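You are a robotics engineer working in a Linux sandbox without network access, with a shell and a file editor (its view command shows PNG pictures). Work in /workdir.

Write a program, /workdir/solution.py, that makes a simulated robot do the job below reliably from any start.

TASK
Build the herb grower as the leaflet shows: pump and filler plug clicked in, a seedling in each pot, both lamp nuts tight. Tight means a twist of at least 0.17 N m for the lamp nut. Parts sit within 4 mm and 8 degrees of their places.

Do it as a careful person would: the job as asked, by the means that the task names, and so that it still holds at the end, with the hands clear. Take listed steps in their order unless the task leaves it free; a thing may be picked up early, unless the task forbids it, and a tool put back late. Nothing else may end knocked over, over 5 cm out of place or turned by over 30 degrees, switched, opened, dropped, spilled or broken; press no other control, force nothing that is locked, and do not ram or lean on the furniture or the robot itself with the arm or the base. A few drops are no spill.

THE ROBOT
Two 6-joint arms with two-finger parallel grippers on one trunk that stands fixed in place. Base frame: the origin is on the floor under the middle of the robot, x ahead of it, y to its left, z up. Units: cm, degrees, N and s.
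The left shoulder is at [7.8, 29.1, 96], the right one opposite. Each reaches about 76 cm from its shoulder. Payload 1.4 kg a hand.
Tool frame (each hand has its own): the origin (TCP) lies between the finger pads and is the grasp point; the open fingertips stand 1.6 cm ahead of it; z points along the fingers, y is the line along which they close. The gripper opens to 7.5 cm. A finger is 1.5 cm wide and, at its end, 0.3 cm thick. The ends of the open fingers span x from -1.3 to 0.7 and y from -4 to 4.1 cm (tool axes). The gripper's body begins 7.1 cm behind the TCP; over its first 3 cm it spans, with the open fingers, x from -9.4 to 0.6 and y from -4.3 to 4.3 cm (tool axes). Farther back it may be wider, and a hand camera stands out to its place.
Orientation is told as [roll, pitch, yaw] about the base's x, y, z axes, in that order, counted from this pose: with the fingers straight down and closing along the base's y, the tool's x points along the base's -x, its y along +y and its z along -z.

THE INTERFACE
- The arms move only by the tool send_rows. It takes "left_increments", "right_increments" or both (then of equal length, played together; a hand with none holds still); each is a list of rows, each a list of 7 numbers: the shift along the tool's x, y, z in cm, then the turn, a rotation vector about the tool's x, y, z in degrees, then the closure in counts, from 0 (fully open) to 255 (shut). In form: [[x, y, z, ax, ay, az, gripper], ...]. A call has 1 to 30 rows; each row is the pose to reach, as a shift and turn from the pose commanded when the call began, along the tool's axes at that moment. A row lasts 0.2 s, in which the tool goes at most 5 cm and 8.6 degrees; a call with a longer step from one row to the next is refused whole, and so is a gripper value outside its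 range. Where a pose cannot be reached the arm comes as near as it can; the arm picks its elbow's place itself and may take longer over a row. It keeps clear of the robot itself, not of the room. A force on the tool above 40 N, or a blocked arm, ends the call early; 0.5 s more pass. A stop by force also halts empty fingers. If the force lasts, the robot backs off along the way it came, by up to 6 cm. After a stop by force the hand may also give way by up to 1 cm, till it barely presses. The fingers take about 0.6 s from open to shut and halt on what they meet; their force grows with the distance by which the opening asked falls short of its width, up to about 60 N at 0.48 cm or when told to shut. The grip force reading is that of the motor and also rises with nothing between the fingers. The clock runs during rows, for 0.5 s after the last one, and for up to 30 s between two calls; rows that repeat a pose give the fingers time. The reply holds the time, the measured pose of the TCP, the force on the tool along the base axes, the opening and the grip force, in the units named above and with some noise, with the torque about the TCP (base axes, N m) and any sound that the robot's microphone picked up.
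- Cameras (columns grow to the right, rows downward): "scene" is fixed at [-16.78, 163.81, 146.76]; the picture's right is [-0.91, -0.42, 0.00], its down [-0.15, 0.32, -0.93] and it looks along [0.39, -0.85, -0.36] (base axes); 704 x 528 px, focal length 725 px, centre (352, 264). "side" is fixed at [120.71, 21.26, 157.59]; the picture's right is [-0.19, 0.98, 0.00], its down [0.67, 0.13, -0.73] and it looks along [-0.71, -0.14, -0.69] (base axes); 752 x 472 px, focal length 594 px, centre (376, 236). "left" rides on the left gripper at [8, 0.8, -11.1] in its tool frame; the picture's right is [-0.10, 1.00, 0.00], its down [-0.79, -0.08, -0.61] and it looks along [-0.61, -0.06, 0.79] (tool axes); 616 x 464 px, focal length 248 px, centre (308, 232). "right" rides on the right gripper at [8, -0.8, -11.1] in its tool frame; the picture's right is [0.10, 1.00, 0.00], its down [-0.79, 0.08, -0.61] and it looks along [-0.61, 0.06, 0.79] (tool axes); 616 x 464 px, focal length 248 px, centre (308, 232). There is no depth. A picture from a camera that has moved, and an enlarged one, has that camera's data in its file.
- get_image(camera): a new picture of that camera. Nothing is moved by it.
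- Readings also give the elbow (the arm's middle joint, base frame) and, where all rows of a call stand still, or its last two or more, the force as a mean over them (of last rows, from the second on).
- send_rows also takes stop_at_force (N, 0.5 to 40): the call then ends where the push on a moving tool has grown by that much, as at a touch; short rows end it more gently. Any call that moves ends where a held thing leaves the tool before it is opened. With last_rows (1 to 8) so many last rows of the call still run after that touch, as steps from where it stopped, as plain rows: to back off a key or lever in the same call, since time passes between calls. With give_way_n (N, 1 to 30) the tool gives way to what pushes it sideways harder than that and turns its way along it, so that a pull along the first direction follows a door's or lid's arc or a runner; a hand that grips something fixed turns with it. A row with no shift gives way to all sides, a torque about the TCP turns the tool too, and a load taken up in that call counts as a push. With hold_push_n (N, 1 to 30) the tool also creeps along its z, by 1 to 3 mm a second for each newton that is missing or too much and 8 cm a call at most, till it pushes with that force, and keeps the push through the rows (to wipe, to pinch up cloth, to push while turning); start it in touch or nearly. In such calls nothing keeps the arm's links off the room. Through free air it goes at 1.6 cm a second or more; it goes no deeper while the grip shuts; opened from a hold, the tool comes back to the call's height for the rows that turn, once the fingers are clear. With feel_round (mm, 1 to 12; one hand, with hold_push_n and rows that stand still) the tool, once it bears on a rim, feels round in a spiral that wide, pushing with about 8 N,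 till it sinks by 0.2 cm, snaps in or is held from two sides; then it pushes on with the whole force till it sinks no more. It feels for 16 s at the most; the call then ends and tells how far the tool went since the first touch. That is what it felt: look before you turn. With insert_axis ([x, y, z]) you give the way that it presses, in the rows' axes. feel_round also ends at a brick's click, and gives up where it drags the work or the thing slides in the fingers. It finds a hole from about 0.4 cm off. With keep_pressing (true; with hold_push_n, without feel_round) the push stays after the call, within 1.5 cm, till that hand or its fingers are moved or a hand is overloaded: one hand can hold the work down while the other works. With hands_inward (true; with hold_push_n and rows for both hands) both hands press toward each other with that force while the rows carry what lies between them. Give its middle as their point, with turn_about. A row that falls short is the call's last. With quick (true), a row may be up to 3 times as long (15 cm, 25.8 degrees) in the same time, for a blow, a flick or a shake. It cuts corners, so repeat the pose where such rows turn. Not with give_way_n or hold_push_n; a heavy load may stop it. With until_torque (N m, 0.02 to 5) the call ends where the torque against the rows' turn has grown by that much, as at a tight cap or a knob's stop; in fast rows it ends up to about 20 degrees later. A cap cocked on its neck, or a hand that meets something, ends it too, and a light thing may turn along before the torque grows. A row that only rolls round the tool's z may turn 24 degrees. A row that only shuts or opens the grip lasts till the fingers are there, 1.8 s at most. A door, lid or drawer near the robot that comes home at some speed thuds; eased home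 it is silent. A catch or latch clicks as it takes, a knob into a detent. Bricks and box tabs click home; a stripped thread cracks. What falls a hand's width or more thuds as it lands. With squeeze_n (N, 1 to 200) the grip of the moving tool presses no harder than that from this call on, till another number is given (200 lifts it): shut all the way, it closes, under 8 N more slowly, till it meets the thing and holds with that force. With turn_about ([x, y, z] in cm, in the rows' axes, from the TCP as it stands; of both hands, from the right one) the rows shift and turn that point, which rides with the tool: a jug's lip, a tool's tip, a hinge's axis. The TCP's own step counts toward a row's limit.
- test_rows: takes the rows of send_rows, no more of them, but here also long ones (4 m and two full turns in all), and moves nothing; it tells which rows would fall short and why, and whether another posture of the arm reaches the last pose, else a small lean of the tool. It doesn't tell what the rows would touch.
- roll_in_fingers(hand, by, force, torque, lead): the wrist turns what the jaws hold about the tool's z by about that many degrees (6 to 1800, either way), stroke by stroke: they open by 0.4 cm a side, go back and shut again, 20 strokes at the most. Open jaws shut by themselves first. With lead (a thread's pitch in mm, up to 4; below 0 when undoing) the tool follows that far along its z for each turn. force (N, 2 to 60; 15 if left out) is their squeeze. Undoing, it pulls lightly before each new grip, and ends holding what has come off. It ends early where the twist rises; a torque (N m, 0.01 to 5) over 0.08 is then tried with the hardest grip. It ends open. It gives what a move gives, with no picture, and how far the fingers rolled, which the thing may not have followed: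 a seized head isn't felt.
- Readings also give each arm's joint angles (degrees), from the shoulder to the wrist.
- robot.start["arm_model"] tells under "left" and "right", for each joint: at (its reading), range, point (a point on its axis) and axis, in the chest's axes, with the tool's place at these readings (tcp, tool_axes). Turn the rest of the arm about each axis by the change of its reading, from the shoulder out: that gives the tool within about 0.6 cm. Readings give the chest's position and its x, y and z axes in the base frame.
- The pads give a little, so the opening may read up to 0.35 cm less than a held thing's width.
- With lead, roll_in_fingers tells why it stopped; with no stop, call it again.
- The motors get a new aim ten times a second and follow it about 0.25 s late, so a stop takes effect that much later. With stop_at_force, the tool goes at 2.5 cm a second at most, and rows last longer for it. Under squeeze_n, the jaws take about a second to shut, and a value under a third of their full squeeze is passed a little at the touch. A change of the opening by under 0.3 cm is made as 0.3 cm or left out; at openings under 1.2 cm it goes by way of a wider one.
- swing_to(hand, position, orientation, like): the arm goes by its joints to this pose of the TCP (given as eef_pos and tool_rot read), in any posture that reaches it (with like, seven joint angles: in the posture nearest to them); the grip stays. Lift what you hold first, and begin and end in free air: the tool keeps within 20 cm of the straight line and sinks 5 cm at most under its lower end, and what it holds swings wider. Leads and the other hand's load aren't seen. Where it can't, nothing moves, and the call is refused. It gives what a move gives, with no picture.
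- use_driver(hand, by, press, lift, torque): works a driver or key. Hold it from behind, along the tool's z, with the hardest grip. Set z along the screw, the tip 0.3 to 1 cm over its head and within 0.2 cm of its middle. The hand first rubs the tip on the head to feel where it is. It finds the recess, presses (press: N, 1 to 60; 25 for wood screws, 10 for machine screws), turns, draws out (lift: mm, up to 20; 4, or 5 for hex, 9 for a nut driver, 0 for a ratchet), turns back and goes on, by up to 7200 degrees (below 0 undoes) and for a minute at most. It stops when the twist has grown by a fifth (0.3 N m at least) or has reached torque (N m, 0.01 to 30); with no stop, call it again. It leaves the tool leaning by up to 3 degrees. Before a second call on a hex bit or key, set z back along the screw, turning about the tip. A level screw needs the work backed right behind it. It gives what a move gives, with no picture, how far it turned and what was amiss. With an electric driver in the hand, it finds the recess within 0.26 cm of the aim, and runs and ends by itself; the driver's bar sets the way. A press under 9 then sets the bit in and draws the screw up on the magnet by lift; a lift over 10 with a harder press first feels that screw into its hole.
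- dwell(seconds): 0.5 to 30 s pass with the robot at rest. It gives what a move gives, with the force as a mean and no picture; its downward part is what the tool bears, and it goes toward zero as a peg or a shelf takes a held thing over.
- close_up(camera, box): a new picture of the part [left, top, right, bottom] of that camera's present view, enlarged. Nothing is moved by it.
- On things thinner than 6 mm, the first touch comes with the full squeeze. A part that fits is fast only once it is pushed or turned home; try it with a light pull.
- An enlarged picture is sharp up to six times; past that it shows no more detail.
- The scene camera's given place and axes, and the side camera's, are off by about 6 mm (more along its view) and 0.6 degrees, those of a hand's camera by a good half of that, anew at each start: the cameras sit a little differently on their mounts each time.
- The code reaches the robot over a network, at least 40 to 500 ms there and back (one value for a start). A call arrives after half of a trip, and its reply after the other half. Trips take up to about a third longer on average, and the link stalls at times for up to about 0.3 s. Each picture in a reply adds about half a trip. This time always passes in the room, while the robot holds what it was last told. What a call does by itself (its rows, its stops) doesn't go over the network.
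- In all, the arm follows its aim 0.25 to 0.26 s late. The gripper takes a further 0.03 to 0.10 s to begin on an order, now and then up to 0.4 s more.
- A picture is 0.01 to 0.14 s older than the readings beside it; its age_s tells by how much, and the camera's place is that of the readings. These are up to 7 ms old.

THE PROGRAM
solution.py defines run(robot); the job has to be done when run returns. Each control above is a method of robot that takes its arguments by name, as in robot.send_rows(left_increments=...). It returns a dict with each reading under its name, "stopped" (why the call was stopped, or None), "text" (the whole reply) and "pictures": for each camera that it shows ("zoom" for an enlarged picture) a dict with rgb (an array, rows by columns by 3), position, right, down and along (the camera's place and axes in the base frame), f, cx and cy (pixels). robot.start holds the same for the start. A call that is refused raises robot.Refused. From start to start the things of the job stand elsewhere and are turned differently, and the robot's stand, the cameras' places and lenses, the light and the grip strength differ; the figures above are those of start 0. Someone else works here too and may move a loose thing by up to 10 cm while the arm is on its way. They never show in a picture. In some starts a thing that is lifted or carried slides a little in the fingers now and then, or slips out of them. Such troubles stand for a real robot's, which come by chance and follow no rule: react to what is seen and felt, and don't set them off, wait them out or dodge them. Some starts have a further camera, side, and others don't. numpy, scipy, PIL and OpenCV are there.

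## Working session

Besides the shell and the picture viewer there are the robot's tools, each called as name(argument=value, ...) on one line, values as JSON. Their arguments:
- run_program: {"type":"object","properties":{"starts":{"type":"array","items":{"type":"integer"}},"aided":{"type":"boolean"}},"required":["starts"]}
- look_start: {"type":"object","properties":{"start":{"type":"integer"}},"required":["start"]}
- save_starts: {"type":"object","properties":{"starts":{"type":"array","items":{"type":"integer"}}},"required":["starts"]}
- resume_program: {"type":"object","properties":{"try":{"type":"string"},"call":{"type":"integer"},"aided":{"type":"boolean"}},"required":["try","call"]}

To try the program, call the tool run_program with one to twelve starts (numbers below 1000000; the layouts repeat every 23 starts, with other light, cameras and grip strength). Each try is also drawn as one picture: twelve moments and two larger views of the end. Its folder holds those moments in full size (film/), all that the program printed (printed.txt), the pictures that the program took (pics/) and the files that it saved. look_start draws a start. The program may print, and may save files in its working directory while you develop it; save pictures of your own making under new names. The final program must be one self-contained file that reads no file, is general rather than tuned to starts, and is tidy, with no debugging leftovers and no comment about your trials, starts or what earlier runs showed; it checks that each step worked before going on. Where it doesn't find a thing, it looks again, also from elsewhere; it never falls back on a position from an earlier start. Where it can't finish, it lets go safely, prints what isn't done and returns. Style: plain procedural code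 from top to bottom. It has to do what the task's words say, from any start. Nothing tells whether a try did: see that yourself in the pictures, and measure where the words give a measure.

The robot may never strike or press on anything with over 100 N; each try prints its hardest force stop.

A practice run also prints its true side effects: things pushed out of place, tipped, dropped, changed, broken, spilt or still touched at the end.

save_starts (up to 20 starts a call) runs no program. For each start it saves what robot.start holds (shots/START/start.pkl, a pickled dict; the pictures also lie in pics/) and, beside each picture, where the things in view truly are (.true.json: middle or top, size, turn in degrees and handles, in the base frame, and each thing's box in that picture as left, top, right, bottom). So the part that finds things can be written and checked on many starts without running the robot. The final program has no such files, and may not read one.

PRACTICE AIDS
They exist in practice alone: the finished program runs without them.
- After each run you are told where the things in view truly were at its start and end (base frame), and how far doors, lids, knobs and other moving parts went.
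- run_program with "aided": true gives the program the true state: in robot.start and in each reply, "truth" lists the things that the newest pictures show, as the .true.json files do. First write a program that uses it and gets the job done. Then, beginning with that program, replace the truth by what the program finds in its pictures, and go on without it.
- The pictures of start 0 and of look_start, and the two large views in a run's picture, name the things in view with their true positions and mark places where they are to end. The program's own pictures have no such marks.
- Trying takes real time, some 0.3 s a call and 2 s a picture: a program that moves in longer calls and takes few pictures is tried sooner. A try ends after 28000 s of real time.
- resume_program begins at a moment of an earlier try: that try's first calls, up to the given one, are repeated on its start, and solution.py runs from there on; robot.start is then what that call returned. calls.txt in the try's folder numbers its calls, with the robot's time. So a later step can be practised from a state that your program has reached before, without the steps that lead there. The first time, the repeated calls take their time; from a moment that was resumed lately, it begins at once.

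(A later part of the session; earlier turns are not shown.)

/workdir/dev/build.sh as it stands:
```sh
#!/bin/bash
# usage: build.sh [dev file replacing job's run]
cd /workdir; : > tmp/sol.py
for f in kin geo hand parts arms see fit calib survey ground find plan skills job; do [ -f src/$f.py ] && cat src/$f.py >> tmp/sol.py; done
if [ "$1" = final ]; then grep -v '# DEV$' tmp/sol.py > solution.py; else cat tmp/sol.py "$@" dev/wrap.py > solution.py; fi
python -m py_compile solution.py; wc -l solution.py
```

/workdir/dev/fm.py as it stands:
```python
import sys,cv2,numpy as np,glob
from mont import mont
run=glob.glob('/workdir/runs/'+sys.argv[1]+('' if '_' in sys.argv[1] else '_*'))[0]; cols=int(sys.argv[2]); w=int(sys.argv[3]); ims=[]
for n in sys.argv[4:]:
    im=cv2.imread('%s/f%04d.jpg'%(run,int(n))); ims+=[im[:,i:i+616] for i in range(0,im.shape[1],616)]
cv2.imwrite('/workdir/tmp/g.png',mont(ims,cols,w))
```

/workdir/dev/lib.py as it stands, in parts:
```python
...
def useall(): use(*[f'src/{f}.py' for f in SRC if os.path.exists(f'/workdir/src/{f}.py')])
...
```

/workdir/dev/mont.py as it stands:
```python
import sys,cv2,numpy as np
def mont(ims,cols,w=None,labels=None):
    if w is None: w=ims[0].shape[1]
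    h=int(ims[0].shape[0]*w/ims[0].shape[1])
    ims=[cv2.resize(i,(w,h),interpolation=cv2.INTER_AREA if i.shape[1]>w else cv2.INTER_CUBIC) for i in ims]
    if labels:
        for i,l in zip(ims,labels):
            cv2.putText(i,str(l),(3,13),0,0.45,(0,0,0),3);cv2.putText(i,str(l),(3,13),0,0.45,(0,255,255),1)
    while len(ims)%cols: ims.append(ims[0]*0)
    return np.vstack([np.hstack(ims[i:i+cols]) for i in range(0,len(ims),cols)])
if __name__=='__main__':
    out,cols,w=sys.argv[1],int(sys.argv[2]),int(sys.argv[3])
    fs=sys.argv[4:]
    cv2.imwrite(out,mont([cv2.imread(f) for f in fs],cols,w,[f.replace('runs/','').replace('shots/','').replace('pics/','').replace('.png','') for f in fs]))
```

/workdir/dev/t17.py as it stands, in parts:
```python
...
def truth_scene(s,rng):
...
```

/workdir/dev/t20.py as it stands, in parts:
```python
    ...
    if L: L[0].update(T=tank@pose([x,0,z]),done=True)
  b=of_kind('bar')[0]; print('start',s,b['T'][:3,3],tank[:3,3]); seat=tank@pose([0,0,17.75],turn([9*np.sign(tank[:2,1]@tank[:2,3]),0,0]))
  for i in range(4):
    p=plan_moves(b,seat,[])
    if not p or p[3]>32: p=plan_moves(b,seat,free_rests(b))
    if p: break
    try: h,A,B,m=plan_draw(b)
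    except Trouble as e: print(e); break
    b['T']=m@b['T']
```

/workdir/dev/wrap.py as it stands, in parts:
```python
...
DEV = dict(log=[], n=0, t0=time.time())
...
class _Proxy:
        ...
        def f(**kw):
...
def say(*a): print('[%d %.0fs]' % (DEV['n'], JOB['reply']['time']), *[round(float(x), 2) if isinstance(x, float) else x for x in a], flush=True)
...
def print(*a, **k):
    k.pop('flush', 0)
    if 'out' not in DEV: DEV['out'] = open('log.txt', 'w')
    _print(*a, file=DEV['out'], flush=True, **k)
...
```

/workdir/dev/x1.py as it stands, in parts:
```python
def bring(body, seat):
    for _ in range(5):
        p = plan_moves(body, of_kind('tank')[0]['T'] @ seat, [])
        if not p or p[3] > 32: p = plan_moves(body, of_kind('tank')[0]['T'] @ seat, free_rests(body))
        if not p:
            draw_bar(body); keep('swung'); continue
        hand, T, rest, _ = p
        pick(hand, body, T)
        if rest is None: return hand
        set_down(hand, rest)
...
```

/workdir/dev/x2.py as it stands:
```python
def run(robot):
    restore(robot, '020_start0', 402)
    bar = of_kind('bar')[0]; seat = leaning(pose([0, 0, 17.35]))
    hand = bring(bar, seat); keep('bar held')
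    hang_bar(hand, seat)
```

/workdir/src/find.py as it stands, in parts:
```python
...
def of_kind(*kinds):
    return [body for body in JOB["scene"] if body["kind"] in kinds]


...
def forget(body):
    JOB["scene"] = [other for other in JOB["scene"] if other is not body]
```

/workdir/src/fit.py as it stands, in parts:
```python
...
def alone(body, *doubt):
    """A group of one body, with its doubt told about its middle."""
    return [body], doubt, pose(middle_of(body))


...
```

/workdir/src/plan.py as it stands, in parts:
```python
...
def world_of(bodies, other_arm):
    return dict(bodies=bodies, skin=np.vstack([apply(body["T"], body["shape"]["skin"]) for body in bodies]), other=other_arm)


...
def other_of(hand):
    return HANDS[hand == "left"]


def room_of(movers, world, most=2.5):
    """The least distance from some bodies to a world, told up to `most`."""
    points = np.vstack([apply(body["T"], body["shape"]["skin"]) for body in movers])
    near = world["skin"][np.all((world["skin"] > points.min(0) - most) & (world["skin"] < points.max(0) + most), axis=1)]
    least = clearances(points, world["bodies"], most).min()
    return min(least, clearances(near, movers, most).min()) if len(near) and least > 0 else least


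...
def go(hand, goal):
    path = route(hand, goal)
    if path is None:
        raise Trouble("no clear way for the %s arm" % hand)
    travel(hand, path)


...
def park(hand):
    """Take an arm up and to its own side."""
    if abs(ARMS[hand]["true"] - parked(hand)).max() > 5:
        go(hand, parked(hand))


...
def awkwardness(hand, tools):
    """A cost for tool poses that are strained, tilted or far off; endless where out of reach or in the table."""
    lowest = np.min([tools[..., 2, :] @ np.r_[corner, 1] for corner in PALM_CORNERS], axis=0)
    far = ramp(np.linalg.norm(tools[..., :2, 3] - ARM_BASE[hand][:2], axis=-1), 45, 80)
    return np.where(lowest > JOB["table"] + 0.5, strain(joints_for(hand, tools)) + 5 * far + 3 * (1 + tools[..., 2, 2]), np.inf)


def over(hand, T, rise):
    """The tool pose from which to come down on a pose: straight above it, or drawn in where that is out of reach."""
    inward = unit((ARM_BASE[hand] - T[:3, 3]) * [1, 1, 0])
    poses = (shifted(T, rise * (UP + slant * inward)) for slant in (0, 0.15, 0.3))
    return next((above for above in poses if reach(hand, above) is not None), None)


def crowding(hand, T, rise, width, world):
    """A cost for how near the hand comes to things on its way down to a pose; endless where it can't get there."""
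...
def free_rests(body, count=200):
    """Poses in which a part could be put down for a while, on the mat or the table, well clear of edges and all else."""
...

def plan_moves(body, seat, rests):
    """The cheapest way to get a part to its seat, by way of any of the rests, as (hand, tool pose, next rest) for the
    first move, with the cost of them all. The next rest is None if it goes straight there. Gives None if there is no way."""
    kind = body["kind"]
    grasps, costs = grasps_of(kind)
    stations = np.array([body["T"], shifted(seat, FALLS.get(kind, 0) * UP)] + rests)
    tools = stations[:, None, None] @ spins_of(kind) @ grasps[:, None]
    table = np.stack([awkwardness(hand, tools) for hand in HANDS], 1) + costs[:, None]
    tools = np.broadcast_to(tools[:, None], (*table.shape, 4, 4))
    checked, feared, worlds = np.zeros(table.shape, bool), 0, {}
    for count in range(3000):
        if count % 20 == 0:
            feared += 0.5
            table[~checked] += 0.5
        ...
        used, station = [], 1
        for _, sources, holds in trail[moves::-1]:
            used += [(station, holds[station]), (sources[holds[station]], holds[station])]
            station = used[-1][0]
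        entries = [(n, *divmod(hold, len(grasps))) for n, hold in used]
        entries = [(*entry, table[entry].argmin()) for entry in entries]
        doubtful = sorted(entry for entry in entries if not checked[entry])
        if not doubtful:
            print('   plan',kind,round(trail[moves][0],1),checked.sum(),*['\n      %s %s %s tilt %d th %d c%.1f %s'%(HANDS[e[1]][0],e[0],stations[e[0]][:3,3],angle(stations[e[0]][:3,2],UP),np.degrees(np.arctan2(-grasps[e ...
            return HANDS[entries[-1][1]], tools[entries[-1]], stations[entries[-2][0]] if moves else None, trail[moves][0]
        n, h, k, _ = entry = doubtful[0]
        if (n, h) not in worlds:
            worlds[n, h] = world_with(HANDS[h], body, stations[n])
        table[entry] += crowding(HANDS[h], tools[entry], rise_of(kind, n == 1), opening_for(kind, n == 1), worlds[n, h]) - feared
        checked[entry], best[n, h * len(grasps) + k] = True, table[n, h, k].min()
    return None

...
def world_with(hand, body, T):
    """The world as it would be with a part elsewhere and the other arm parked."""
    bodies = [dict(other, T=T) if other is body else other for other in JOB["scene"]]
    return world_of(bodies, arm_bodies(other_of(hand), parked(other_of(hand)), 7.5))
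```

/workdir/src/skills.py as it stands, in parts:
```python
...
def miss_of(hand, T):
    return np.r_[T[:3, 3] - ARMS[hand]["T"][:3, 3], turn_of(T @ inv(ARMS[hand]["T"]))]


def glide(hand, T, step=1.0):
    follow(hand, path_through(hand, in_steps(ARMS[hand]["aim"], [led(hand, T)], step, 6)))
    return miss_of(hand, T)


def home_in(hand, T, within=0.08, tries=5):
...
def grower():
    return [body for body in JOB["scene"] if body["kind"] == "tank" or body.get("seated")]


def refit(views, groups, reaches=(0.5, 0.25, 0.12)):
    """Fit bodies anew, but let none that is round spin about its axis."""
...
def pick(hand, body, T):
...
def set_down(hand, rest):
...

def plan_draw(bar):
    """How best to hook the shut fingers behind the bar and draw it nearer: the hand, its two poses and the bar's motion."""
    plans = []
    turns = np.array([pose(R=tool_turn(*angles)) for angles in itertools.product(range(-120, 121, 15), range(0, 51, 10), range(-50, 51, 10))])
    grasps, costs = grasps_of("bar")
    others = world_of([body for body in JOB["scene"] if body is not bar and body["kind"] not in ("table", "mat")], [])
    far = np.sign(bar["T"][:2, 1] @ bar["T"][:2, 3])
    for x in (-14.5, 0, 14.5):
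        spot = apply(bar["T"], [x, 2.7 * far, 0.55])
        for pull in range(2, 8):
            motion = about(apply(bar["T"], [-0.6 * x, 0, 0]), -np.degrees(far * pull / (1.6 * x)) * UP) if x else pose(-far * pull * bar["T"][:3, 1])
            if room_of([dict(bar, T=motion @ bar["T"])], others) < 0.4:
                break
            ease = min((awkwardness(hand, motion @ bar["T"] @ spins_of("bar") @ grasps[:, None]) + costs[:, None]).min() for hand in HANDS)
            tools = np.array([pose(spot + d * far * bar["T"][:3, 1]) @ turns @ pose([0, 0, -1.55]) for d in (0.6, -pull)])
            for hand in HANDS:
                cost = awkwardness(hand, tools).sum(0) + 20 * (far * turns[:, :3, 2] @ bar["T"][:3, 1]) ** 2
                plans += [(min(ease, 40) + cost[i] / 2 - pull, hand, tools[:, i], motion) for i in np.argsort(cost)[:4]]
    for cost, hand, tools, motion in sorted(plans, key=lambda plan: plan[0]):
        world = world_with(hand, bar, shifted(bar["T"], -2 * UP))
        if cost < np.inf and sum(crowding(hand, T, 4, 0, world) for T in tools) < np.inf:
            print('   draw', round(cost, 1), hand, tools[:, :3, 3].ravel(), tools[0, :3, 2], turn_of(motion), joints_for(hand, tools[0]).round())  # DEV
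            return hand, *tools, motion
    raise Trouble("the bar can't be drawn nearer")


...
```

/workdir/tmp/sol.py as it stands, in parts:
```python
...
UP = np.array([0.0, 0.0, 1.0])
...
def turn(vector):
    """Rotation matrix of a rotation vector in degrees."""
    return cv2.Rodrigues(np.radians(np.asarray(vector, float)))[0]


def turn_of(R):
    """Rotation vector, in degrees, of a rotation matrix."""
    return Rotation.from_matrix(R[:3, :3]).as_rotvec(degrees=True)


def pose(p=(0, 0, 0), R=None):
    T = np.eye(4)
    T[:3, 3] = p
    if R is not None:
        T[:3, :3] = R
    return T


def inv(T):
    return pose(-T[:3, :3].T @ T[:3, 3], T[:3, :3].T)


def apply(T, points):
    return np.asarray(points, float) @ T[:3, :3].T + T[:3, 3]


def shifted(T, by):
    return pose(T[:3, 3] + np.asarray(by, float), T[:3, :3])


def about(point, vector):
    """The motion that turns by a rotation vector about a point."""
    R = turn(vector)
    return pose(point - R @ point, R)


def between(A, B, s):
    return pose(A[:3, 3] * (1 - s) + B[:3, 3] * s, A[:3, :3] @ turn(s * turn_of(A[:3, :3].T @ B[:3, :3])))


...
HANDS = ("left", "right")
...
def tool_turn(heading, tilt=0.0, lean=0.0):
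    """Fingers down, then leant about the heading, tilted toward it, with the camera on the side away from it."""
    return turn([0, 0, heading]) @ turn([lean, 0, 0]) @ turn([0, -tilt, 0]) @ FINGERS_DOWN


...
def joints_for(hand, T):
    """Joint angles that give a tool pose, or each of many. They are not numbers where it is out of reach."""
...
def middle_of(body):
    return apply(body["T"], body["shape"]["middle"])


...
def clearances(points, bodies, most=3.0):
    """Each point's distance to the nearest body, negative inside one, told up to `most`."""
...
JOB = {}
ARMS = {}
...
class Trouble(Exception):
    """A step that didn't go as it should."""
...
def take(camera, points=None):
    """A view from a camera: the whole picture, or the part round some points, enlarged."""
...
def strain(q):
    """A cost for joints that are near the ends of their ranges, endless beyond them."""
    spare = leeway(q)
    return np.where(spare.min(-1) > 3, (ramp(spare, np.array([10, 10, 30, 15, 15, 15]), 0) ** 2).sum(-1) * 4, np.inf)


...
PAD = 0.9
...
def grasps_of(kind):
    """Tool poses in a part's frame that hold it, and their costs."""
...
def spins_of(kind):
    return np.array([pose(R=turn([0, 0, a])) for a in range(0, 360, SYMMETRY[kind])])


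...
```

View /workdir/tmp/g.png

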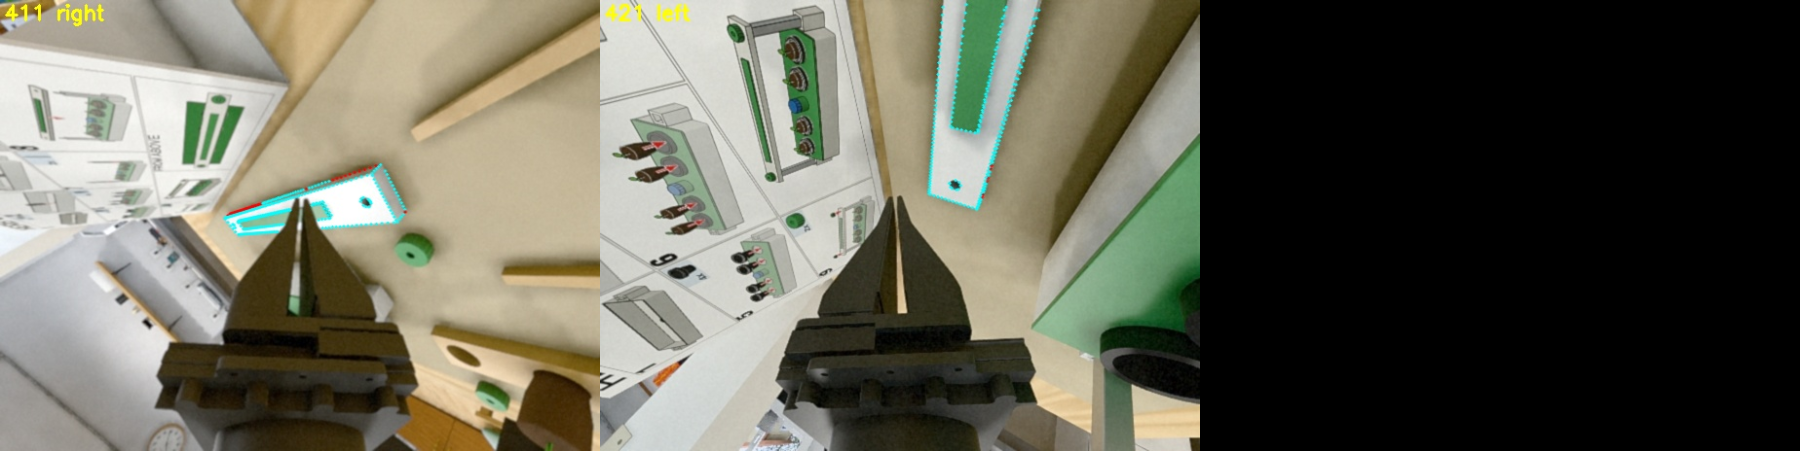

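```bash
cd /workdir && cat > dev/t21.py <<'E'
from lib import *
useall()
exec(open('dev/t17.py').read().split("if __name__")[0].split('useall()')[1])
for s in sys.argv[1:]:
  truth_scene(s,np.random.default_rng(int(s))); tank=of_kind('tank')[0]['T']
  print('start',s,tank[:3,3],turn_of(tank)[2].round())
  g,c=grasps_of('bar'); th=np.degrees(np.arctan2(-g[:,2,0],-g[:,2,2])).round()
  for lean in (0,8,14):
    seat=tank@pose([0,0,17.75],turn([lean*np.sign(tank[:2,1]@tank[:2,3]),0,0]))
    for h in HANDS:
        T=seat@spins_of('bar')@g[:,None]; st=strain(joints_for(h,T.reshape(-1,4,4))).reshape(len(g),2)
        o=[]
        for x in (0,3,6,9,13):
            m=np.abs(np.abs(np.array([apply(G,[0,0,PAD])[0] for G in g]))-x)<0.1
            k=np.flatnonzero(m&(st.min(1)<2))
            o.append('%d: %s'%(x,'-' if not len(k) else '%d..%d(%.1f)'%(th[k].min(),th[k].max(),st[m].min())))
        print('  lean',lean,h,*o)
E
export OMP_NUM_THREADS=1; python dev/t21.py 0 3 6 7 20
```

```text
start 0 [52.  12.5 74.9] -90.0
  lean 0 left 0: -60..60(0.0) 3: -60..60(0.0) 6: -60..60(0.0) 9: -60..60(0.0) 13: 40..60(0.0)
  lean 0 right 0: 60..60(0.2) 3: 55..60(0.0) 6: 50..60(0.0) 9: 45..60(0.0) 13: -45..60(0.0)
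  lean 8 left 0: -60..60(0.0) 3: -60..60(0.0) 6: -60..60(0.0) 9: -60..60(0.0) 13: -55..60(0.0)
  lean 8 right 0: 50..60(0.0) 3: 45..60(0.0) 6: 40..60(0.0) 9: 35..60(0.0) 13: -50..60(0.0)
  lean 14 left 0: -60..60(0.0) 3: -60..60(0.0) 6: -60..60(0.0) 9: -60..60(0.0) 13: -60..60(0.0)
  lean 14 right 0: 45..60(0.0) 3: 40..60(0.0) 6: 30..60(0.0) 9: 25..60(0.0) 13: -50..60(0.0)
start 3 [57.   2.5 74.9] -90.0
  lean 0 left 0: -60..60(0.7) 3: -60..60(0.0) 6: -60..60(0.0) 9: -60..60(0.1) 13: -
  lean 0 right 0: - 3: -55..60(1.0) 6: -60..60(0.5) 9: -60..60(0.0) 13: -60..60(0.0)
  lean 8 left 0: -60..60(0.0) 3: -60..60(0.0) 6: -60..60(0.0) 9: -60..60(0.0) 13: -60..60(0.0)
  lean 8 right 0: 50..60(0.0) 3: -55..60(0.0) 6: -60..60(0.0) 9: -60..60(0.0) 13: -60..60(0.0)
  lean 14 left 0: -60..60(0.0) 3: -60..60(0.0) 6: -60..60(0.0) 9: -60..60(0.0) 13: -60..60(0.0)
  lean 14 right 0: -40..60(0.0) 3: -60..60(0.0) 6: -60..60(0.0) 9: -60..60(0.0) 13: -60..60(0.0)
start 6 [51.9  2.3 74.9] -89.0
  lean 0 left 0: -50..60(0.0) 3: -60..60(0.0) 6: -60..60(0.0) 9: -60..60(0.0) 13: -60..60(0.0)
  lean 0 right 0: 45..60(0.0) 3: -55..60(0.0) 6: -60..60(0.0) 9: -60..60(0.0) 13: -60..60(0.0)
  lean 8 left 0: -55..60(0.0) 3: -60..60(0.0) 6: -60..60(0.0) 9: -60..60(0.0) 13: -60..60(0.0)
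  lean 8 right 0: 30..60(0.0) 3: -55..60(0.0) 6: -60..60(0.0) 9: -60..60(0.0) 13: -60..60(0.0)
  lean 14 left 0: -55..60(0.0) 3: -60..60(0.0) 6: -60..60(0.0) 9: -60..60(0.0) 13: -60..60(0.0)
  lean 14 right 0: 25..60(0.0) 3: -60..60(0.0) 6: -60..60(0.0) 9: -60..60(0.0) 13: -60..60(0.0)
start 7 [52.  17.5 74.9] -90.0
  lean 0 left 0: -60..60(0.0) 3: -60..60(0.0) 6: -60..60(0.0) 9: -60..60(0.0) 13: -60..60(0.0)
  lean 0 right 0: - 3: 60..60(1.1) 6: 55..60(0.0) 9: 55..60(0.0) 13: 45..60(0.0)
  lean 8 left 0: -60..60(0.0) 3: -60..60(0.0) 6: -60..60(0.0) 9: -60..60(0.0) 13: -60..60(0.0)
  lean 8 right 0: 60..60(0.5) 3: 55..60(0.0) 6: 50..60(0.0) 9: 45..60(0.0) 13: 35..60(0.0)
  lean 14 left 0: -60..60(0.0) 3: -60..60(0.0) 6: -60..60(0.0) 9: -60..60(0.0) 13: -60..60(0.0)
  lean 14 right 0: 55..60(0.0) 3: 50..60(0.0) 6: 40..60(0.0) 9: 35..60(0.0) 13: 25..60(0.0)
start 20 [52.   2.5 74.9] -90.0
  lean 0 left 0: -55..60(0.0) 3: -60..60(0.0) 6: -60..60(0.0) 9: -60..60(0.0) 13: -60..60(0.0)
  lean 0 right 0: 45..60(0.0) 3: -45..60(0.0) 6: -60..60(0.0) 9: -60..60(0.0) 13: -60..60(0.0)
  lean 8 left 0: -60..60(0.0) 3: -60..60(0.0) 6: -60..60(0.0) 9: -60..60(0.0) 13: -60..60(0.0)
  lean 8 right 0: 30..60(0.0) 3: -50..60(0.0) 6: -60..60(0.0) 9: -60..60(0.0) 13: -60..60(0.0)
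  lean 14 left 0: -60..60(0.0) 3: -60..60(0.0) 6: -60..60(0.0) 9: -60..60(0.0) 13: -60..60(0.0)
  lean 14 right 0: 25..60(0.0) 3: -50..60(0.0) 6: -60..60(0.0) 9: -60..60(0.0) 13: -60..60(0.0)
```

```bash
cd /workdir && python - <<'E'
s=open('src/skills.py').read()
i=s.index('def plan_draw')
s=s[:i]+'''def plan_draw(bar, seat):
    """How best to hook the shut fingers behind the bar and draw it nearer: the hand, its two poses and the bar's last one."""
    turns = np.array([pose(R=tool_turn(*angles)) for angles in itertools.product(range(-120, 121, 15), range(0, 51, 10), range(-50, 51, 10))])
    others = world_of([body for body in JOB["scene"] if body["kind"] not in ("table", "mat", "bar", "nut")], [])
    T, plans = bar["T"], []
    far = np.sign(T[:2, 1] @ T[:2, 3])
    for x in (-14.5, 0, 14.5):
        for pull in range(2, 11):
            drawn = T @ (about(np.array([-0.6 * x, 0, 0]), -np.degrees(far * pull / (1.6 * x)) * UP) if x else pose([0, -far * pull, 0]))
            if room_of([dict(bar, T=drawn)], others) < 0.5:
                break
            plan = plan_moves(bar, seat, [], drawn)
            tools = np.array([pose(apply(T, [x, far * y, 0.55])) @ turns @ pose(-1.55 * UP) for y in (3.3, 2.7 - pull)])
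            for hand in HANDS:
                cost = awkwardness(hand, tools).sum(0) + 20 * (turns[:, :3, 2] @ T[:3, 1]) ** 2
                plans += [((plan[3] if plan else 70) + cost[i] / 2 - 2 * pull, hand, tools[:, i], drawn) for i in np.argsort(cost)[:6]]
    for cost, hand, tools, drawn in sorted(plans, key=lambda plan: plan[0]):
        world = world_with(hand, bar, shifted(T, -2 * UP))
        if cost < np.inf and sum(crowding(hand, tool, 4, 0, world) for tool in tools) < np.inf:
            print('   draw', round(cost, 1), hand, tools[:, :3, 3].ravel(), tools[0, :3, 2], turn_of(drawn @ inv(T)), joints_for(hand, tools[0]).round())  # DEV
            return hand, *tools, drawn
    raise Trouble("the bar can't be drawn nearer")


def draw_bar(bar, seat):
    hand, behind, near, drawn = plan_draw(bar, seat)
    swept = [dict(bar, T=between(bar["T"], drawn, share)) for share in (0.3, 0.7, 1)]
    for nut in of_kind("nut"):
        if clearances(middle_of(nut)[None], swept, 5)[0] < 4:
            put_aside(nut, swept)
    park(other_of(hand))
    ARMS[hand]["counts"] = 250
    go(hand, joints_for(hand, over(hand, behind, 4)))
    home_in(hand, shifted(behind, 1.4 * UP), 0.2, 1)
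    home_in(hand, behind, 0.2, 2)
    glide(hand, shifted(near, np.clip(glide(hand, near, 0.7)[:3], -1.2, 1.2) * [1, 1, 0.5]))
    say('pulled', miss_of(hand, near), ARMS[hand]["force"])  # DEV
    glide(hand, between(near, behind, 0.2))
    glide(hand, over(hand, between(near, behind, 0.2), 4))
    bar["T"] = drawn
    refit([take(hand)], [alone(bar, 1.5, 1.5, 0.03, 0.1, 0.1, 6)], (2.5, 1.5, 0.8, 0.4, 0.2))


def put_aside(body, away_from):
    for rest in free_rests(body, 60):
        plan = clearances(rest[None, :3, 3], away_from + grower(), 10)[0] > 9 and rest[2, 2] > 0.9 and plan_moves(body, rest, [])
        if plan and plan[3] < 25:
            pick(plan[0], body, plan[1])
            return set_down(plan[0], rest)
'''
open('src/skills.py','w').write(s)
s=open('src/plan.py').read()
s=s.replace("def plan_moves(body, seat, rests):","def plan_moves(body, seat, rests, start=None):").replace('''np.array([body["T"], shifted(seat''','''np.array([body["T"] if start is None else start, shifted(seat''')
s=s.replace("            print('   plan',","            if start is None: print('   plan',")
open('src/plan.py','w').write(s)
x=open('dev/x1.py').read().replace('draw_bar(body)',"draw_bar(body, of_kind('tank')[0]['T'] @ seat)")
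open('dev/x1.py','w').write(x)
x=open('dev/t20.py').read().replace('plan_draw(b)','plan_draw(b,seat)').replace("m@b['T']","m").replace("    if not p or p[3]>32: p=plan_moves(b,seat,free_rests(b))\n","").replace("  b=of_kind('bar')","  [forget(n) for n in of_kind('nut')]\n  b=of_kind('bar')")
open('dev/t20.py','w').write(x)
E
export OMP_NUM_THREADS=1; time python dev/t20.py 0 1 3 6 7 20 21
```

```text
start 0 [66.8  5.  74.9] [52.  12.5 74.9]
   draw 24.7 right [ 69.55 -10.43  76.57  61.95 -10.43  76.57] [ 0.35  0.6  -0.72] [  0.     0.   -17.29] [ 13.  77.  41.  28.  30. 105.]
   plan bar 33.9 7 
      r 0 [64.21  5.39 74.9 ] tilt 0 th 50 c11.3 [20. 77. 39. 28. 37. 40.] 
      r 1 [52.   12.5  92.65] tilt 9 th 50 c10.6 [31. 46. 59. 38. 37. 51.]
start 1 [66.8  0.  74.9] [52.   7.5 74.9]
   draw 23.4 right [ 69.62 -15.66  76.36  62.02 -15.66  76.36] [ 0.31  0.75 -0.59] [  0.     0.   -17.29] [  5.  78.  42.  28.  46. 101.]
   plan bar 32.7 12 
      r 0 [64.21  0.39 74.9 ] tilt 0 th 45 c10.8 [16. 76. 39. 36. 36. 47.] 
      r 1 [52.    7.5  92.65] tilt 9 th 45 c10.0 [27. 42. 62. 44. 35. 57.]
start 3 [71.8 -5.  74.9] [57.   2.5 74.9]
   draw 39.0 right [ 74.31 -20.51  76.31  63.71 -20.51  76.31] [ 0.51  0.65 -0.56] [  0.    0.  -24.7] [  2.  81.  40.  15.  40. 101.]
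   plan bar 52.3 18 
      r 0 [68.17 -4.2  74.9 ] tilt 0 th 40 c20.0 [ 7. 69. 51. 37. 33. 51.] 
      r 1 [57.    2.5  92.65] tilt 9 th 40 c20.2 [14. 50. 45. 65. 37. 73.]
start 6 [66.8  0.  74.9] [51.9  2.3 74.9]
   draw 36.0 right [ 69.62 -15.66  76.36  64.02 -15.66  76.36] [ 0.31  0.75 -0.59] [  0.     0.   -12.35] [  5.  78.  42.  28.  46. 101.]
   plan bar 41.2 6 
      r 0 [64.94  0.2  74.9 ] tilt 0 th 50 c15.9 [11. 78. 36. 41. 45. 56.] 
      r 1 [51.9   2.3  92.65] tilt 9 th 50 c13.3 [16. 36. 74. 45. 46. 68.]
start 7 [66.8 10.  74.9] [52.  17.5 74.9]
   draw 30.0 right [69.6  -5.69 76.31 61.   -5.69 76.31] [ 0.32  0.76 -0.56] [  0.     0.   -19.76] [ 14.  79.  45.  14.  41. 103.]
   plan bar 40.8 6 
      r 0 [63.86 10.51 74.9 ] tilt 0 th 45 c14.9 [24. 77. 38. 31. 31. 36.] 
      r 1 [52.   17.5  92.65] tilt 9 th 45 c13.9 [34. 53. 44. 48. 32. 50.]
start 20 [66.8 -5.  74.9] [52.   2.5 74.9]
   draw 22.0 right [ 69.53 -20.2   76.71  62.93 -20.2   76.71] [ 0.37  0.45 -0.81] [  0.     0.   -14.82] [ 6. 77. 36. 41. 24. 98.]
   plan bar 29.5 9 
      r 0 [64.57 -4.71 74.9 ] tilt 0 th 50 c9.5 [12. 79. 33. 39. 43. 51.] 
      r 1 [52.    2.5  92.65] tilt 9 th 50 c8.0 [23. 39. 71. 39. 42. 58.]
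start 21 [61.8 35.  74.9] [47.  42.5 74.9]
   draw 2.5 left [64.67 20.9  76.88 54.07 20.9  76.88] [ 0.28 -0.25 -0.93] [  0.    0.  -24.7] [-10.  68.  49.  44. -12. -95.]
   plan bar 20.2 57 
      l 0 [58.17 35.8  74.9 ] tilt 0 th 14 c3.5 [ 6. 68. 46. 58. 13. 58.] 
      l 1 [47.   42.5  92.65] tilt 9 th 14 c4.7 [18. 25. 82. 60. 12. 72.]
real	0m33.962s
user	0m33.853s
sys	0m0.092s
```

```bash
cd /workdir && dev/build.sh dev/x1.py dev/x2.py; cat > dev/show.sh <<'E'
#!/bin/bash
# usage: show.sh RUN cols width [n...]
cd /workdir; r=$1; c=$2; w=$3; shift 3; rm -f tmp/g.png
[ $# = 0 ] && set -- $(ls runs/$r | grep '^f[0-9]' | sed 's/f0*//;s/.jpg//')
python dev/fm.py $r $c $w "$@"
E
chmod +x dev/show.sh
```

```text
1780 solution.py
```

resume_program(try="020_start0", call=402, aided=true)

```text
start 0: the program ran to its end; ended at 788 s after 72 calls; force stops 0; side effects: none; picture: runs/022_start0/film.png
truly, at the start (base frame, cm): grower tank middle [52.0, 12.5, 77.9], turned -90.0 degrees; pot deck middle [64.5, 39.5, 76.4], turned -90.0 degrees; grow pot middle [42.3, 58.2, 75.8], turned 177.0 degrees; seedling plug middle [41.0, -22.0, 78.2], turned -85.0 degrees; grow pot middle [54.0, 43.0, 77.0], turned -90.0 degrees; seedling plug middle [46.2, -14.8, 78.2], turned -53.0 degrees; grow pot middle [43.6, 36.9, 77.0], turned -158.0 degrees; seedling plug middle [37.6, -27.7, 77.3], turned -103.0 degrees; grow pot middle [42.2, 14.3, 77.0], turned -91.0 degrees; seedling plug middle [66.8, -31.1, 77.3], turned -44.0 degrees; lamp post middle [60.6, -17.5, 76.4], turned -90.0 degrees; lamp post middle [60.6, -24.0, 76.4], turned -90.0 degrees; lamp bar middle [66.8, 5.0, 75.7], turned -90.0 degrees; water pump middle [48.1, 51.5, 76.2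], turned -147.0 degrees; filler plug middle [37.0, 44.8, 74.9], turned 141.0 degrees; lamp nut middle [57.6, -10.5, 75.5], turned -115.0 degrees
truly, at the end (base frame, cm): grower tank middle [52.0, 12.5, 77.9], turned -90.0 degrees; pot deck middle [52.0, 12.4, 81.7], turned -90.0 degrees; grow pot middle [52.2, 23.0, 80.2], turned 90.0 degrees; seedling plug middle [41.0, -22.0, 78.2], turned -85.0 degrees; grow pot middle [52.0, 17.7, 80.2], turned -4.0 degrees; seedling plug middle [46.2, -14.8, 78.2], turned -53.0 degrees; grow pot middle [52.2, 7.2, 80.2], turned 18.0 degrees; seedling plug middle [52.2, 7.1, 81.8], turned -94.0 degrees; grow pot middle [52.1, 1.9, 80.2], turned 120.0 degrees; seedling plug middle [52.1, 1.9, 81.8], turned -22.0 degrees; lamp post middle [52.0, 27.7, 85.9], turned -90.0 degrees; lamp post middle [52.0, -2.7, 85.9], turned -90.0 degrees; lamp bar middle [52.0, 12.5, 93.1], turned -90.0 degrees; filler plug middle [52.0, 12.4, 83.6], turned -167.0 degrees; lamp nut middle [59.3, -38.0, 74.6], turned 166.0 degrees; lamp nut middle [39.7, -8.2, 75.5], turned 44.0 degrees
real 239 s, cpu 17 s
```

```bash
cd /workdir && cat runs/022_start0/log.txt | cut -c1-260
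```

```text
   draw 25.0 right [ 69.53 -10.45  76.58  61.93 -10.45  76.55] [ 0.35  0.6  -0.72] [  0.07   0.02 -17.29] [ 13.  77.  41.  28.  30. 105.]
   plan nut 26.7 27 
      l 0 [ 57.59 -10.47  74.84] tilt 0 th 45 c7.3 [-42.  80.  32.  28.  22.  26.] 
      l 1 [66.   38.15 74.87] tilt 0 th 45 c7.4 [ 15.  69.  52.  28. -35. -43.]
   plan nut 21.7 100 
      r 0 [ 57.59 -10.47  74.84] tilt 0 th 20 c3.9 [20. 68. 47. 46.  5. 15.] 
      r 1 [ 59.4  -37.97  73.97] tilt 0 th 20 c5.8 [ -7.  66.  54.  44. -12. -34.]
[405 674s]   refit nut n228 m0.79 err [ 0.03  0.02 -0.06] tilt 1.2/0 |
[406 675s]    home [-0.1  -0.06 -0.41 -0.19  0.25 -0.06] [ 0.7 -0.4  0.9]
[407 676s]    home [ 0.03  0.01  0.07 -0.16  0.03 -0.09] [0.8 0.2 0.2]
[408 677s]    home [-0.02 -0.06 -0.08 -0.17  0.11 -0.17] [1.  0.3 0.2]
[409 678s]    fingers 2.34 60.5 [-2.5  -0.74  0.03]
[410 679s]    fingers 2.34 59.8 [-2.03 -0.41  0.15]
[413 684s]   refit nut n147 m0.85 err [ 0.02  0.05 -0.04] tilt 0.2/1 | tank n0 m0.00 err [ 0.16  0.04 -0.  ] tilt 0.0/0 | post n0 m0.00 err [ 0.25  0.09 -0.14] tilt 0.4/0 | post n0 m0.00 err [ 0.2   0.11 -0.04] tilt 1.0/0 |
[413 684s]   grasp changed [-0.09  0.    0.07] [ 0.04 -0.16 -0.01] eye (0.008588935071088226, 0.0011669970851445476)
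[414 686s]    home [-0.01 -0.05 -0.36  0.07  0.42 -0.16] [-5.1  2.   0.7]
[415 687s]    home [ 0.03 -0.05  0.08 -0.1  -0.15 -0.16] [-2.3 -0.4  0.8]
[417 689s]    fingers 3.84 0.1 [-2.86  0.3   0.39]
[419 691s]   refit nut n228 m0.72 err [ 0.06  0.16 -0.04] tilt 0.8/0 |
[421 698s]    home [-0.09  0.06 -0.34 -0.06  0.35  0.19] [-6.7 -1.4  1.6]
[422 700s]    home [-0.05  0.03 -0.09  0.22 -0.16 -0.07] [-8.2 -1.5  2.9]
[424 703s] pulled [-0.09 -0.05 -0.36 -0.5   1.8  -0.42] [2.4 0.5 0.4]
[427 706s]   refit bar n346 m0.91 err [ 0.   -0.   -0.02] tilt 0.2/0 |
[427 706s] kept swung
   plan bar 38.1 11 
      r 0 [63.1   5.3  74.91] tilt 0 th 45 c12.3 [18. 74. 42. 35. 37. 48.] 
      r 1 [52.16 12.55 92.65] tilt 7 th 45 c13.8 [29. 46. 55. 47. 35. 54.]
   plan bar 38.1 11 
      r 0 [63.1   5.3  74.91] tilt 0 th 45 c12.3 [18. 74. 42. 35. 37. 48.] 
      r 1 [52.16 12.55 92.65] tilt 7 th 45 c13.8 [29. 46. 55. 47. 35. 54.]
[429 714s]   refit bar n387 m0.99 err [-0.05  0.05 -0.03] tilt 0.3/0 |
[430 715s]    home [-0.06 -0.05 -0.55 -0.04  0.41  0.16] [ 0.7 -0.4  0.3]
[431 716s]    home [ 0.02  0.08  0.09  0.18 -0.08 -0.11] [-3.5 -0.3  0.5]
[432 717s]    home [-0.06  0.    0.03 -0.04 -0.09 -0.05] [-5.1 -1.3  0.4]
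[433 718s]    fingers 3.72 59.8 [-2.79 -0.72  0.85]
[434 719s]    fingers 3.72 59.9 [-1.67 -0.59  0.31]
[435 721s] kept bar held
[436 726s] resync (0.7431902811614542, 1.4966481587540477)
[436 726s] kept over bar
[438 726s]   refit bar n679 m1.00 err [-0.05  0.21  0.03] tilt 7.8/8 | tank n0 m0.00 err [ 0.13  0.02 -0.  ] tilt 0.0/0 | post n146 m0.76 err [ 0.23  0.03 -0.15] tilt 0.7/0 | post n0 m0.00 err [ 0.2   0.11 -0.04] tilt 1.0/0 |
[438 726s]   grasp changed [0.05 0.02 0.07] [ 0.34  0.14 -0.26] eye (0.0308417090281901, 0.05443522150222817)
[440 726s]   refit bar n903 m0.98 err [-0.01  0.14 -0.01] tilt 7.5/8 | tank n0 m0.00 err [ 0.06  0.1  -0.  ] tilt 0.0/0 | post n0 m0.00 err [ 0.23  0.03 -0.15] tilt 0.7/0 | post n279 m0.78 err [ 0.02  0.02 -0.03] tilt 1.0/0 |
[440 726s]   grasp changed [ 0.08 -0.03 -0.02] [-0.18  0.01  0.22] eye (0.076280630553278, 0.08649723648748738)
[443 730s]   refit bar n701 m1.00 err [-0.    0.13 -0.11] tilt 8.3/8 | tank n0 m0.00 err [0.08 0.05 0.  ] tilt 0.0/0 | post n133 m0.69 err [ 0.21  0.06 -0.15] tilt 0.8/0 | post n0 m0.00 err [ 0.02  0.02 -0.03] tilt 1.0/0 |
[443 730s]   grasp changed [-0.04  0.03  0.05] [ 0.29  0.07 -0.31] eye (0.059212662245742426, 0.09282872411005247)
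[444 734s]  peck 0 [0. 0.] landed [0.42 0.52 0.14] miss [-0.46 -0.45 -0.33 -1.37  1.81 -0.29] [2.  1.6 0.8] err [ 0.07  0.09 -0.1 ] tilt 10.0/10
[445 737s]  peck 1 [-0.03 -0.03] landed [-0.12  0.09  0.09] miss [-0.02 -0.05 -0.26 -1.45  1.51 -0.43] [3.7 1.8 1. ] err [ 0.07  0.06 -0.16] tilt 9.7/9
[446 740s]  peck 2 [0.01 0.06] landed [0.01 0.11 0.13] miss [-0.09  0.03 -0.25 -1.55  1.57 -0.37] [6.2 3.5 1.4] err [-0.01  0.08 -0.06] tilt 9.7/9
[447 743s]  peck 3 [ 0.05 -0.06] landed [ 0.05 -0.12  0.08] miss [-0.    0.12 -0.33 -1.24  1.47 -0.16] [2.7 0.6 0.2] err [-0.03  0.26 -0.12] tilt 9.7/9
[450 745s]   refit bar n676 m0.99 err [-0.08  0.12 -0.03] tilt 8.8/9 | tank n0 m0.00 err [0.07 0.03 0.  ] tilt 0.0/0 | post n146 m0.69 err [ 0.26  0.01 -0.16] tilt 0.9/1 | post n0 m0.00 err [ 0.02  0.02 -0.03] tilt 1.0/0 |
[450 745s]   grasp changed [-0.05  0.01 -0.05] [-0.16 -0.23  0.09] eye (0.036403735887510794, 0.0483978055672398)
[451 749s]  peck 4 [-0.  0.] landed [ 0.08  0.38 -0.01] miss [-0.23 -0.31 -0.22 -1.31  0.9  -0.44] [ 2.3  1.  -0.1] err [ 0.01  0.05 -0.03] tilt 9.1/9
[452 752s]  peck 5 [0.08 0.05] landed [0.04 0.21 0.17] miss [-0.19 -0.09 -0.39 -1.34  1.15 -0.69] [2.8 0.4 0.8] err [ 0.03  0.08 -0.06] tilt 9.3/9
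[453 755s]  peck 6 [-0.03 -0.11] landed [ 0.08 -0.03  0.26] miss [-0.24 -0.   -0.43 -1.45  1.15 -0.43] [7.1 2.9 2.8] err [0.   0.13 0.  ] tilt 9.3/9
[454 758s]  peck 7 [-0.05  0.11] landed [-0.16  0.02  0.18] miss [-0.1   0.16 -0.41 -1.31  0.9  -0.57] [2.5 1.4 0.7] err [-0.09  0.08 -0.04] tilt 9.1/9
[457 760s]   refit bar n675 m0.99 err [ 0.06  0.08 -0.02] tilt 8.7/9 | tank n0 m0.00 err [ 0.08 -0.01  0.  ] tilt 0.0/0 | post n146 m0.67 err [ 0.3  -0.03 -0.16] tilt 1.1/1 | post n0 m0.00 err [ 0.02  0.02 -0.03] tilt 1.0/0 |
[457 760s]   grasp changed [0.01 0.02 0.03] [ 0.14 -0.16  0.  ] eye (0.040994954338056395, 0.07531679834696163)
[458 764s]  peck 8 [ 0. -0.] landed [0.29 0.38 0.19] miss [-0.28 -0.32 -0.43 -1.28  1.11 -0.1 ] [3.3 2.2 1.4] err [ 0.01  0.13 -0.13] tilt 9.3/9
[459 766s]  peck 9 [-0.12 -0.05] landed [-0.15  0.04  0.11] miss [ 0.07 -0.04 -0.43 -1.09  1.12 -0.03] [3.2 1.  0.8] err [-0.05  0.09 -0.06] tilt 9.4/9
[460 770s]  peck 10 [0.06 0.13] landed [-0.03  0.16  0.1 ] miss [ 0.09  0.04 -0.35 -1.26  0.81 -0.11] [3.3 1.2 1.2] err [ 0.    0.1  -0.11] tilt 9.0/9
[461 772s]  peck 11 [ 0.04 -0.14] landed [-0.06 -0.17  0.07] miss [-0.03  0.09 -0.37 -1.16  0.8  -0.4 ] [3.6 2.  2.1] err [-0.05  0.08 -0.11] tilt 9.0/9
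[464 775s]   refit bar n671 m0.99 err [-0.11  0.12 -0.02] tilt 8.5/8 | tank n0 m0.00 err [ 0.08 -0.02  0.  ] tilt 0.0/0 | post n153 m0.69 err [ 0.24  0.02 -0.16] tilt 1.3/1 | post n0 m0.00 err [ 0.02  0.02 -0.03] tilt 1.0/0 |
[464 775s]   grasp changed [ 0.03 -0.01 -0.04] [-0.07 -0.37  0.03] eye (0.025996899763635263, 0.0332733571141238)
[465 778s]  peck 12 [-0.  0.] landed [-0.13 -0.24 -1.77] miss [ 0.17  0.2   0.65  0.73 -0.89  0.21] [ 1.9  1.4 -1.1] err [ 0.01  0.08 -0.06] tilt 8.1/8
[465 778s] kept first stud
[468 781s]   refit bar n892 m0.99 err [ 0.04  0.03 -0.07] tilt 8.0/8 | tank n0 m0.00 err [ 0.08  0.01 -0.01] tilt 0.0/0 | post n10 m0.64 err [ 0.33  0.02 -0.17] tilt 1.2/0 | post n229 m0.72 err [-0.02 -0.02 -0.02] tilt 1.0/0 |
[468 781s]   grasp changed [-0.   -0.02  0.  ] [-0.33 -0.05  0.26] eye (0.06033362053963708, 0.08564731818995716)
[469 784s]  peck 0 [0. 0.] landed [ 0.08 -0.09 -1.4 ] miss [-0.08  0.08  0.64  0.43  0.05 -0.01] [ 2.7  1.1 -1.1] err [0.04 0.05 0.01] tilt 8.1/8
[469 784s] kept second stud
[470 785s] down [-0.12 -0.1   0.22 -0.67  0.47 -0.12] [2.5 1.3 0.1]
[471 786s]    fingers 4.62 0.0 [-1.69 -0.7  -0.78]
[474 788s]   refit bar n1170 m0.99 err [ 0.06  0.05 -0.12] tilt 0.0/0 |
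[474 788s] seat [ 0.03  0.02 17.31]
[474 788s] kept bar
```

```bash
cd /workdir && dev/show.sh 022_start0 1 1232 443 468 474
```

```text
(no output)
```

View /workdir/tmp/g.png

```text
read_image /workdir/tmp/g.png failed: ret.returncode=1, ret.stderr=b'convert: the picture is 1232x5568 pixels; each side may be at most 4096\n'
```

```bash
cd /workdir && cat dev/fm.py; dev/show.sh 022_start0 2 616 443 468 474
```

```text
import sys,cv2,numpy as np,glob
from mont import mont
run=glob.glob('/workdir/runs/'+sys.argv[1]+('' if '_' in sys.argv[1] else '_*'))[0]; cols=int(sys.argv[2]); w=int(sys.argv[3]); ims=[]
for n in sys.argv[4:]:
    im=cv2.imread('%s/f%04d.jpg'%(run,int(n))); ims+=[im[:,i:i+616] for i in range(0,im.shape[1],616)]
cv2.imwrite('/workdir/tmp/g.png',mont(ims,cols,w))
```

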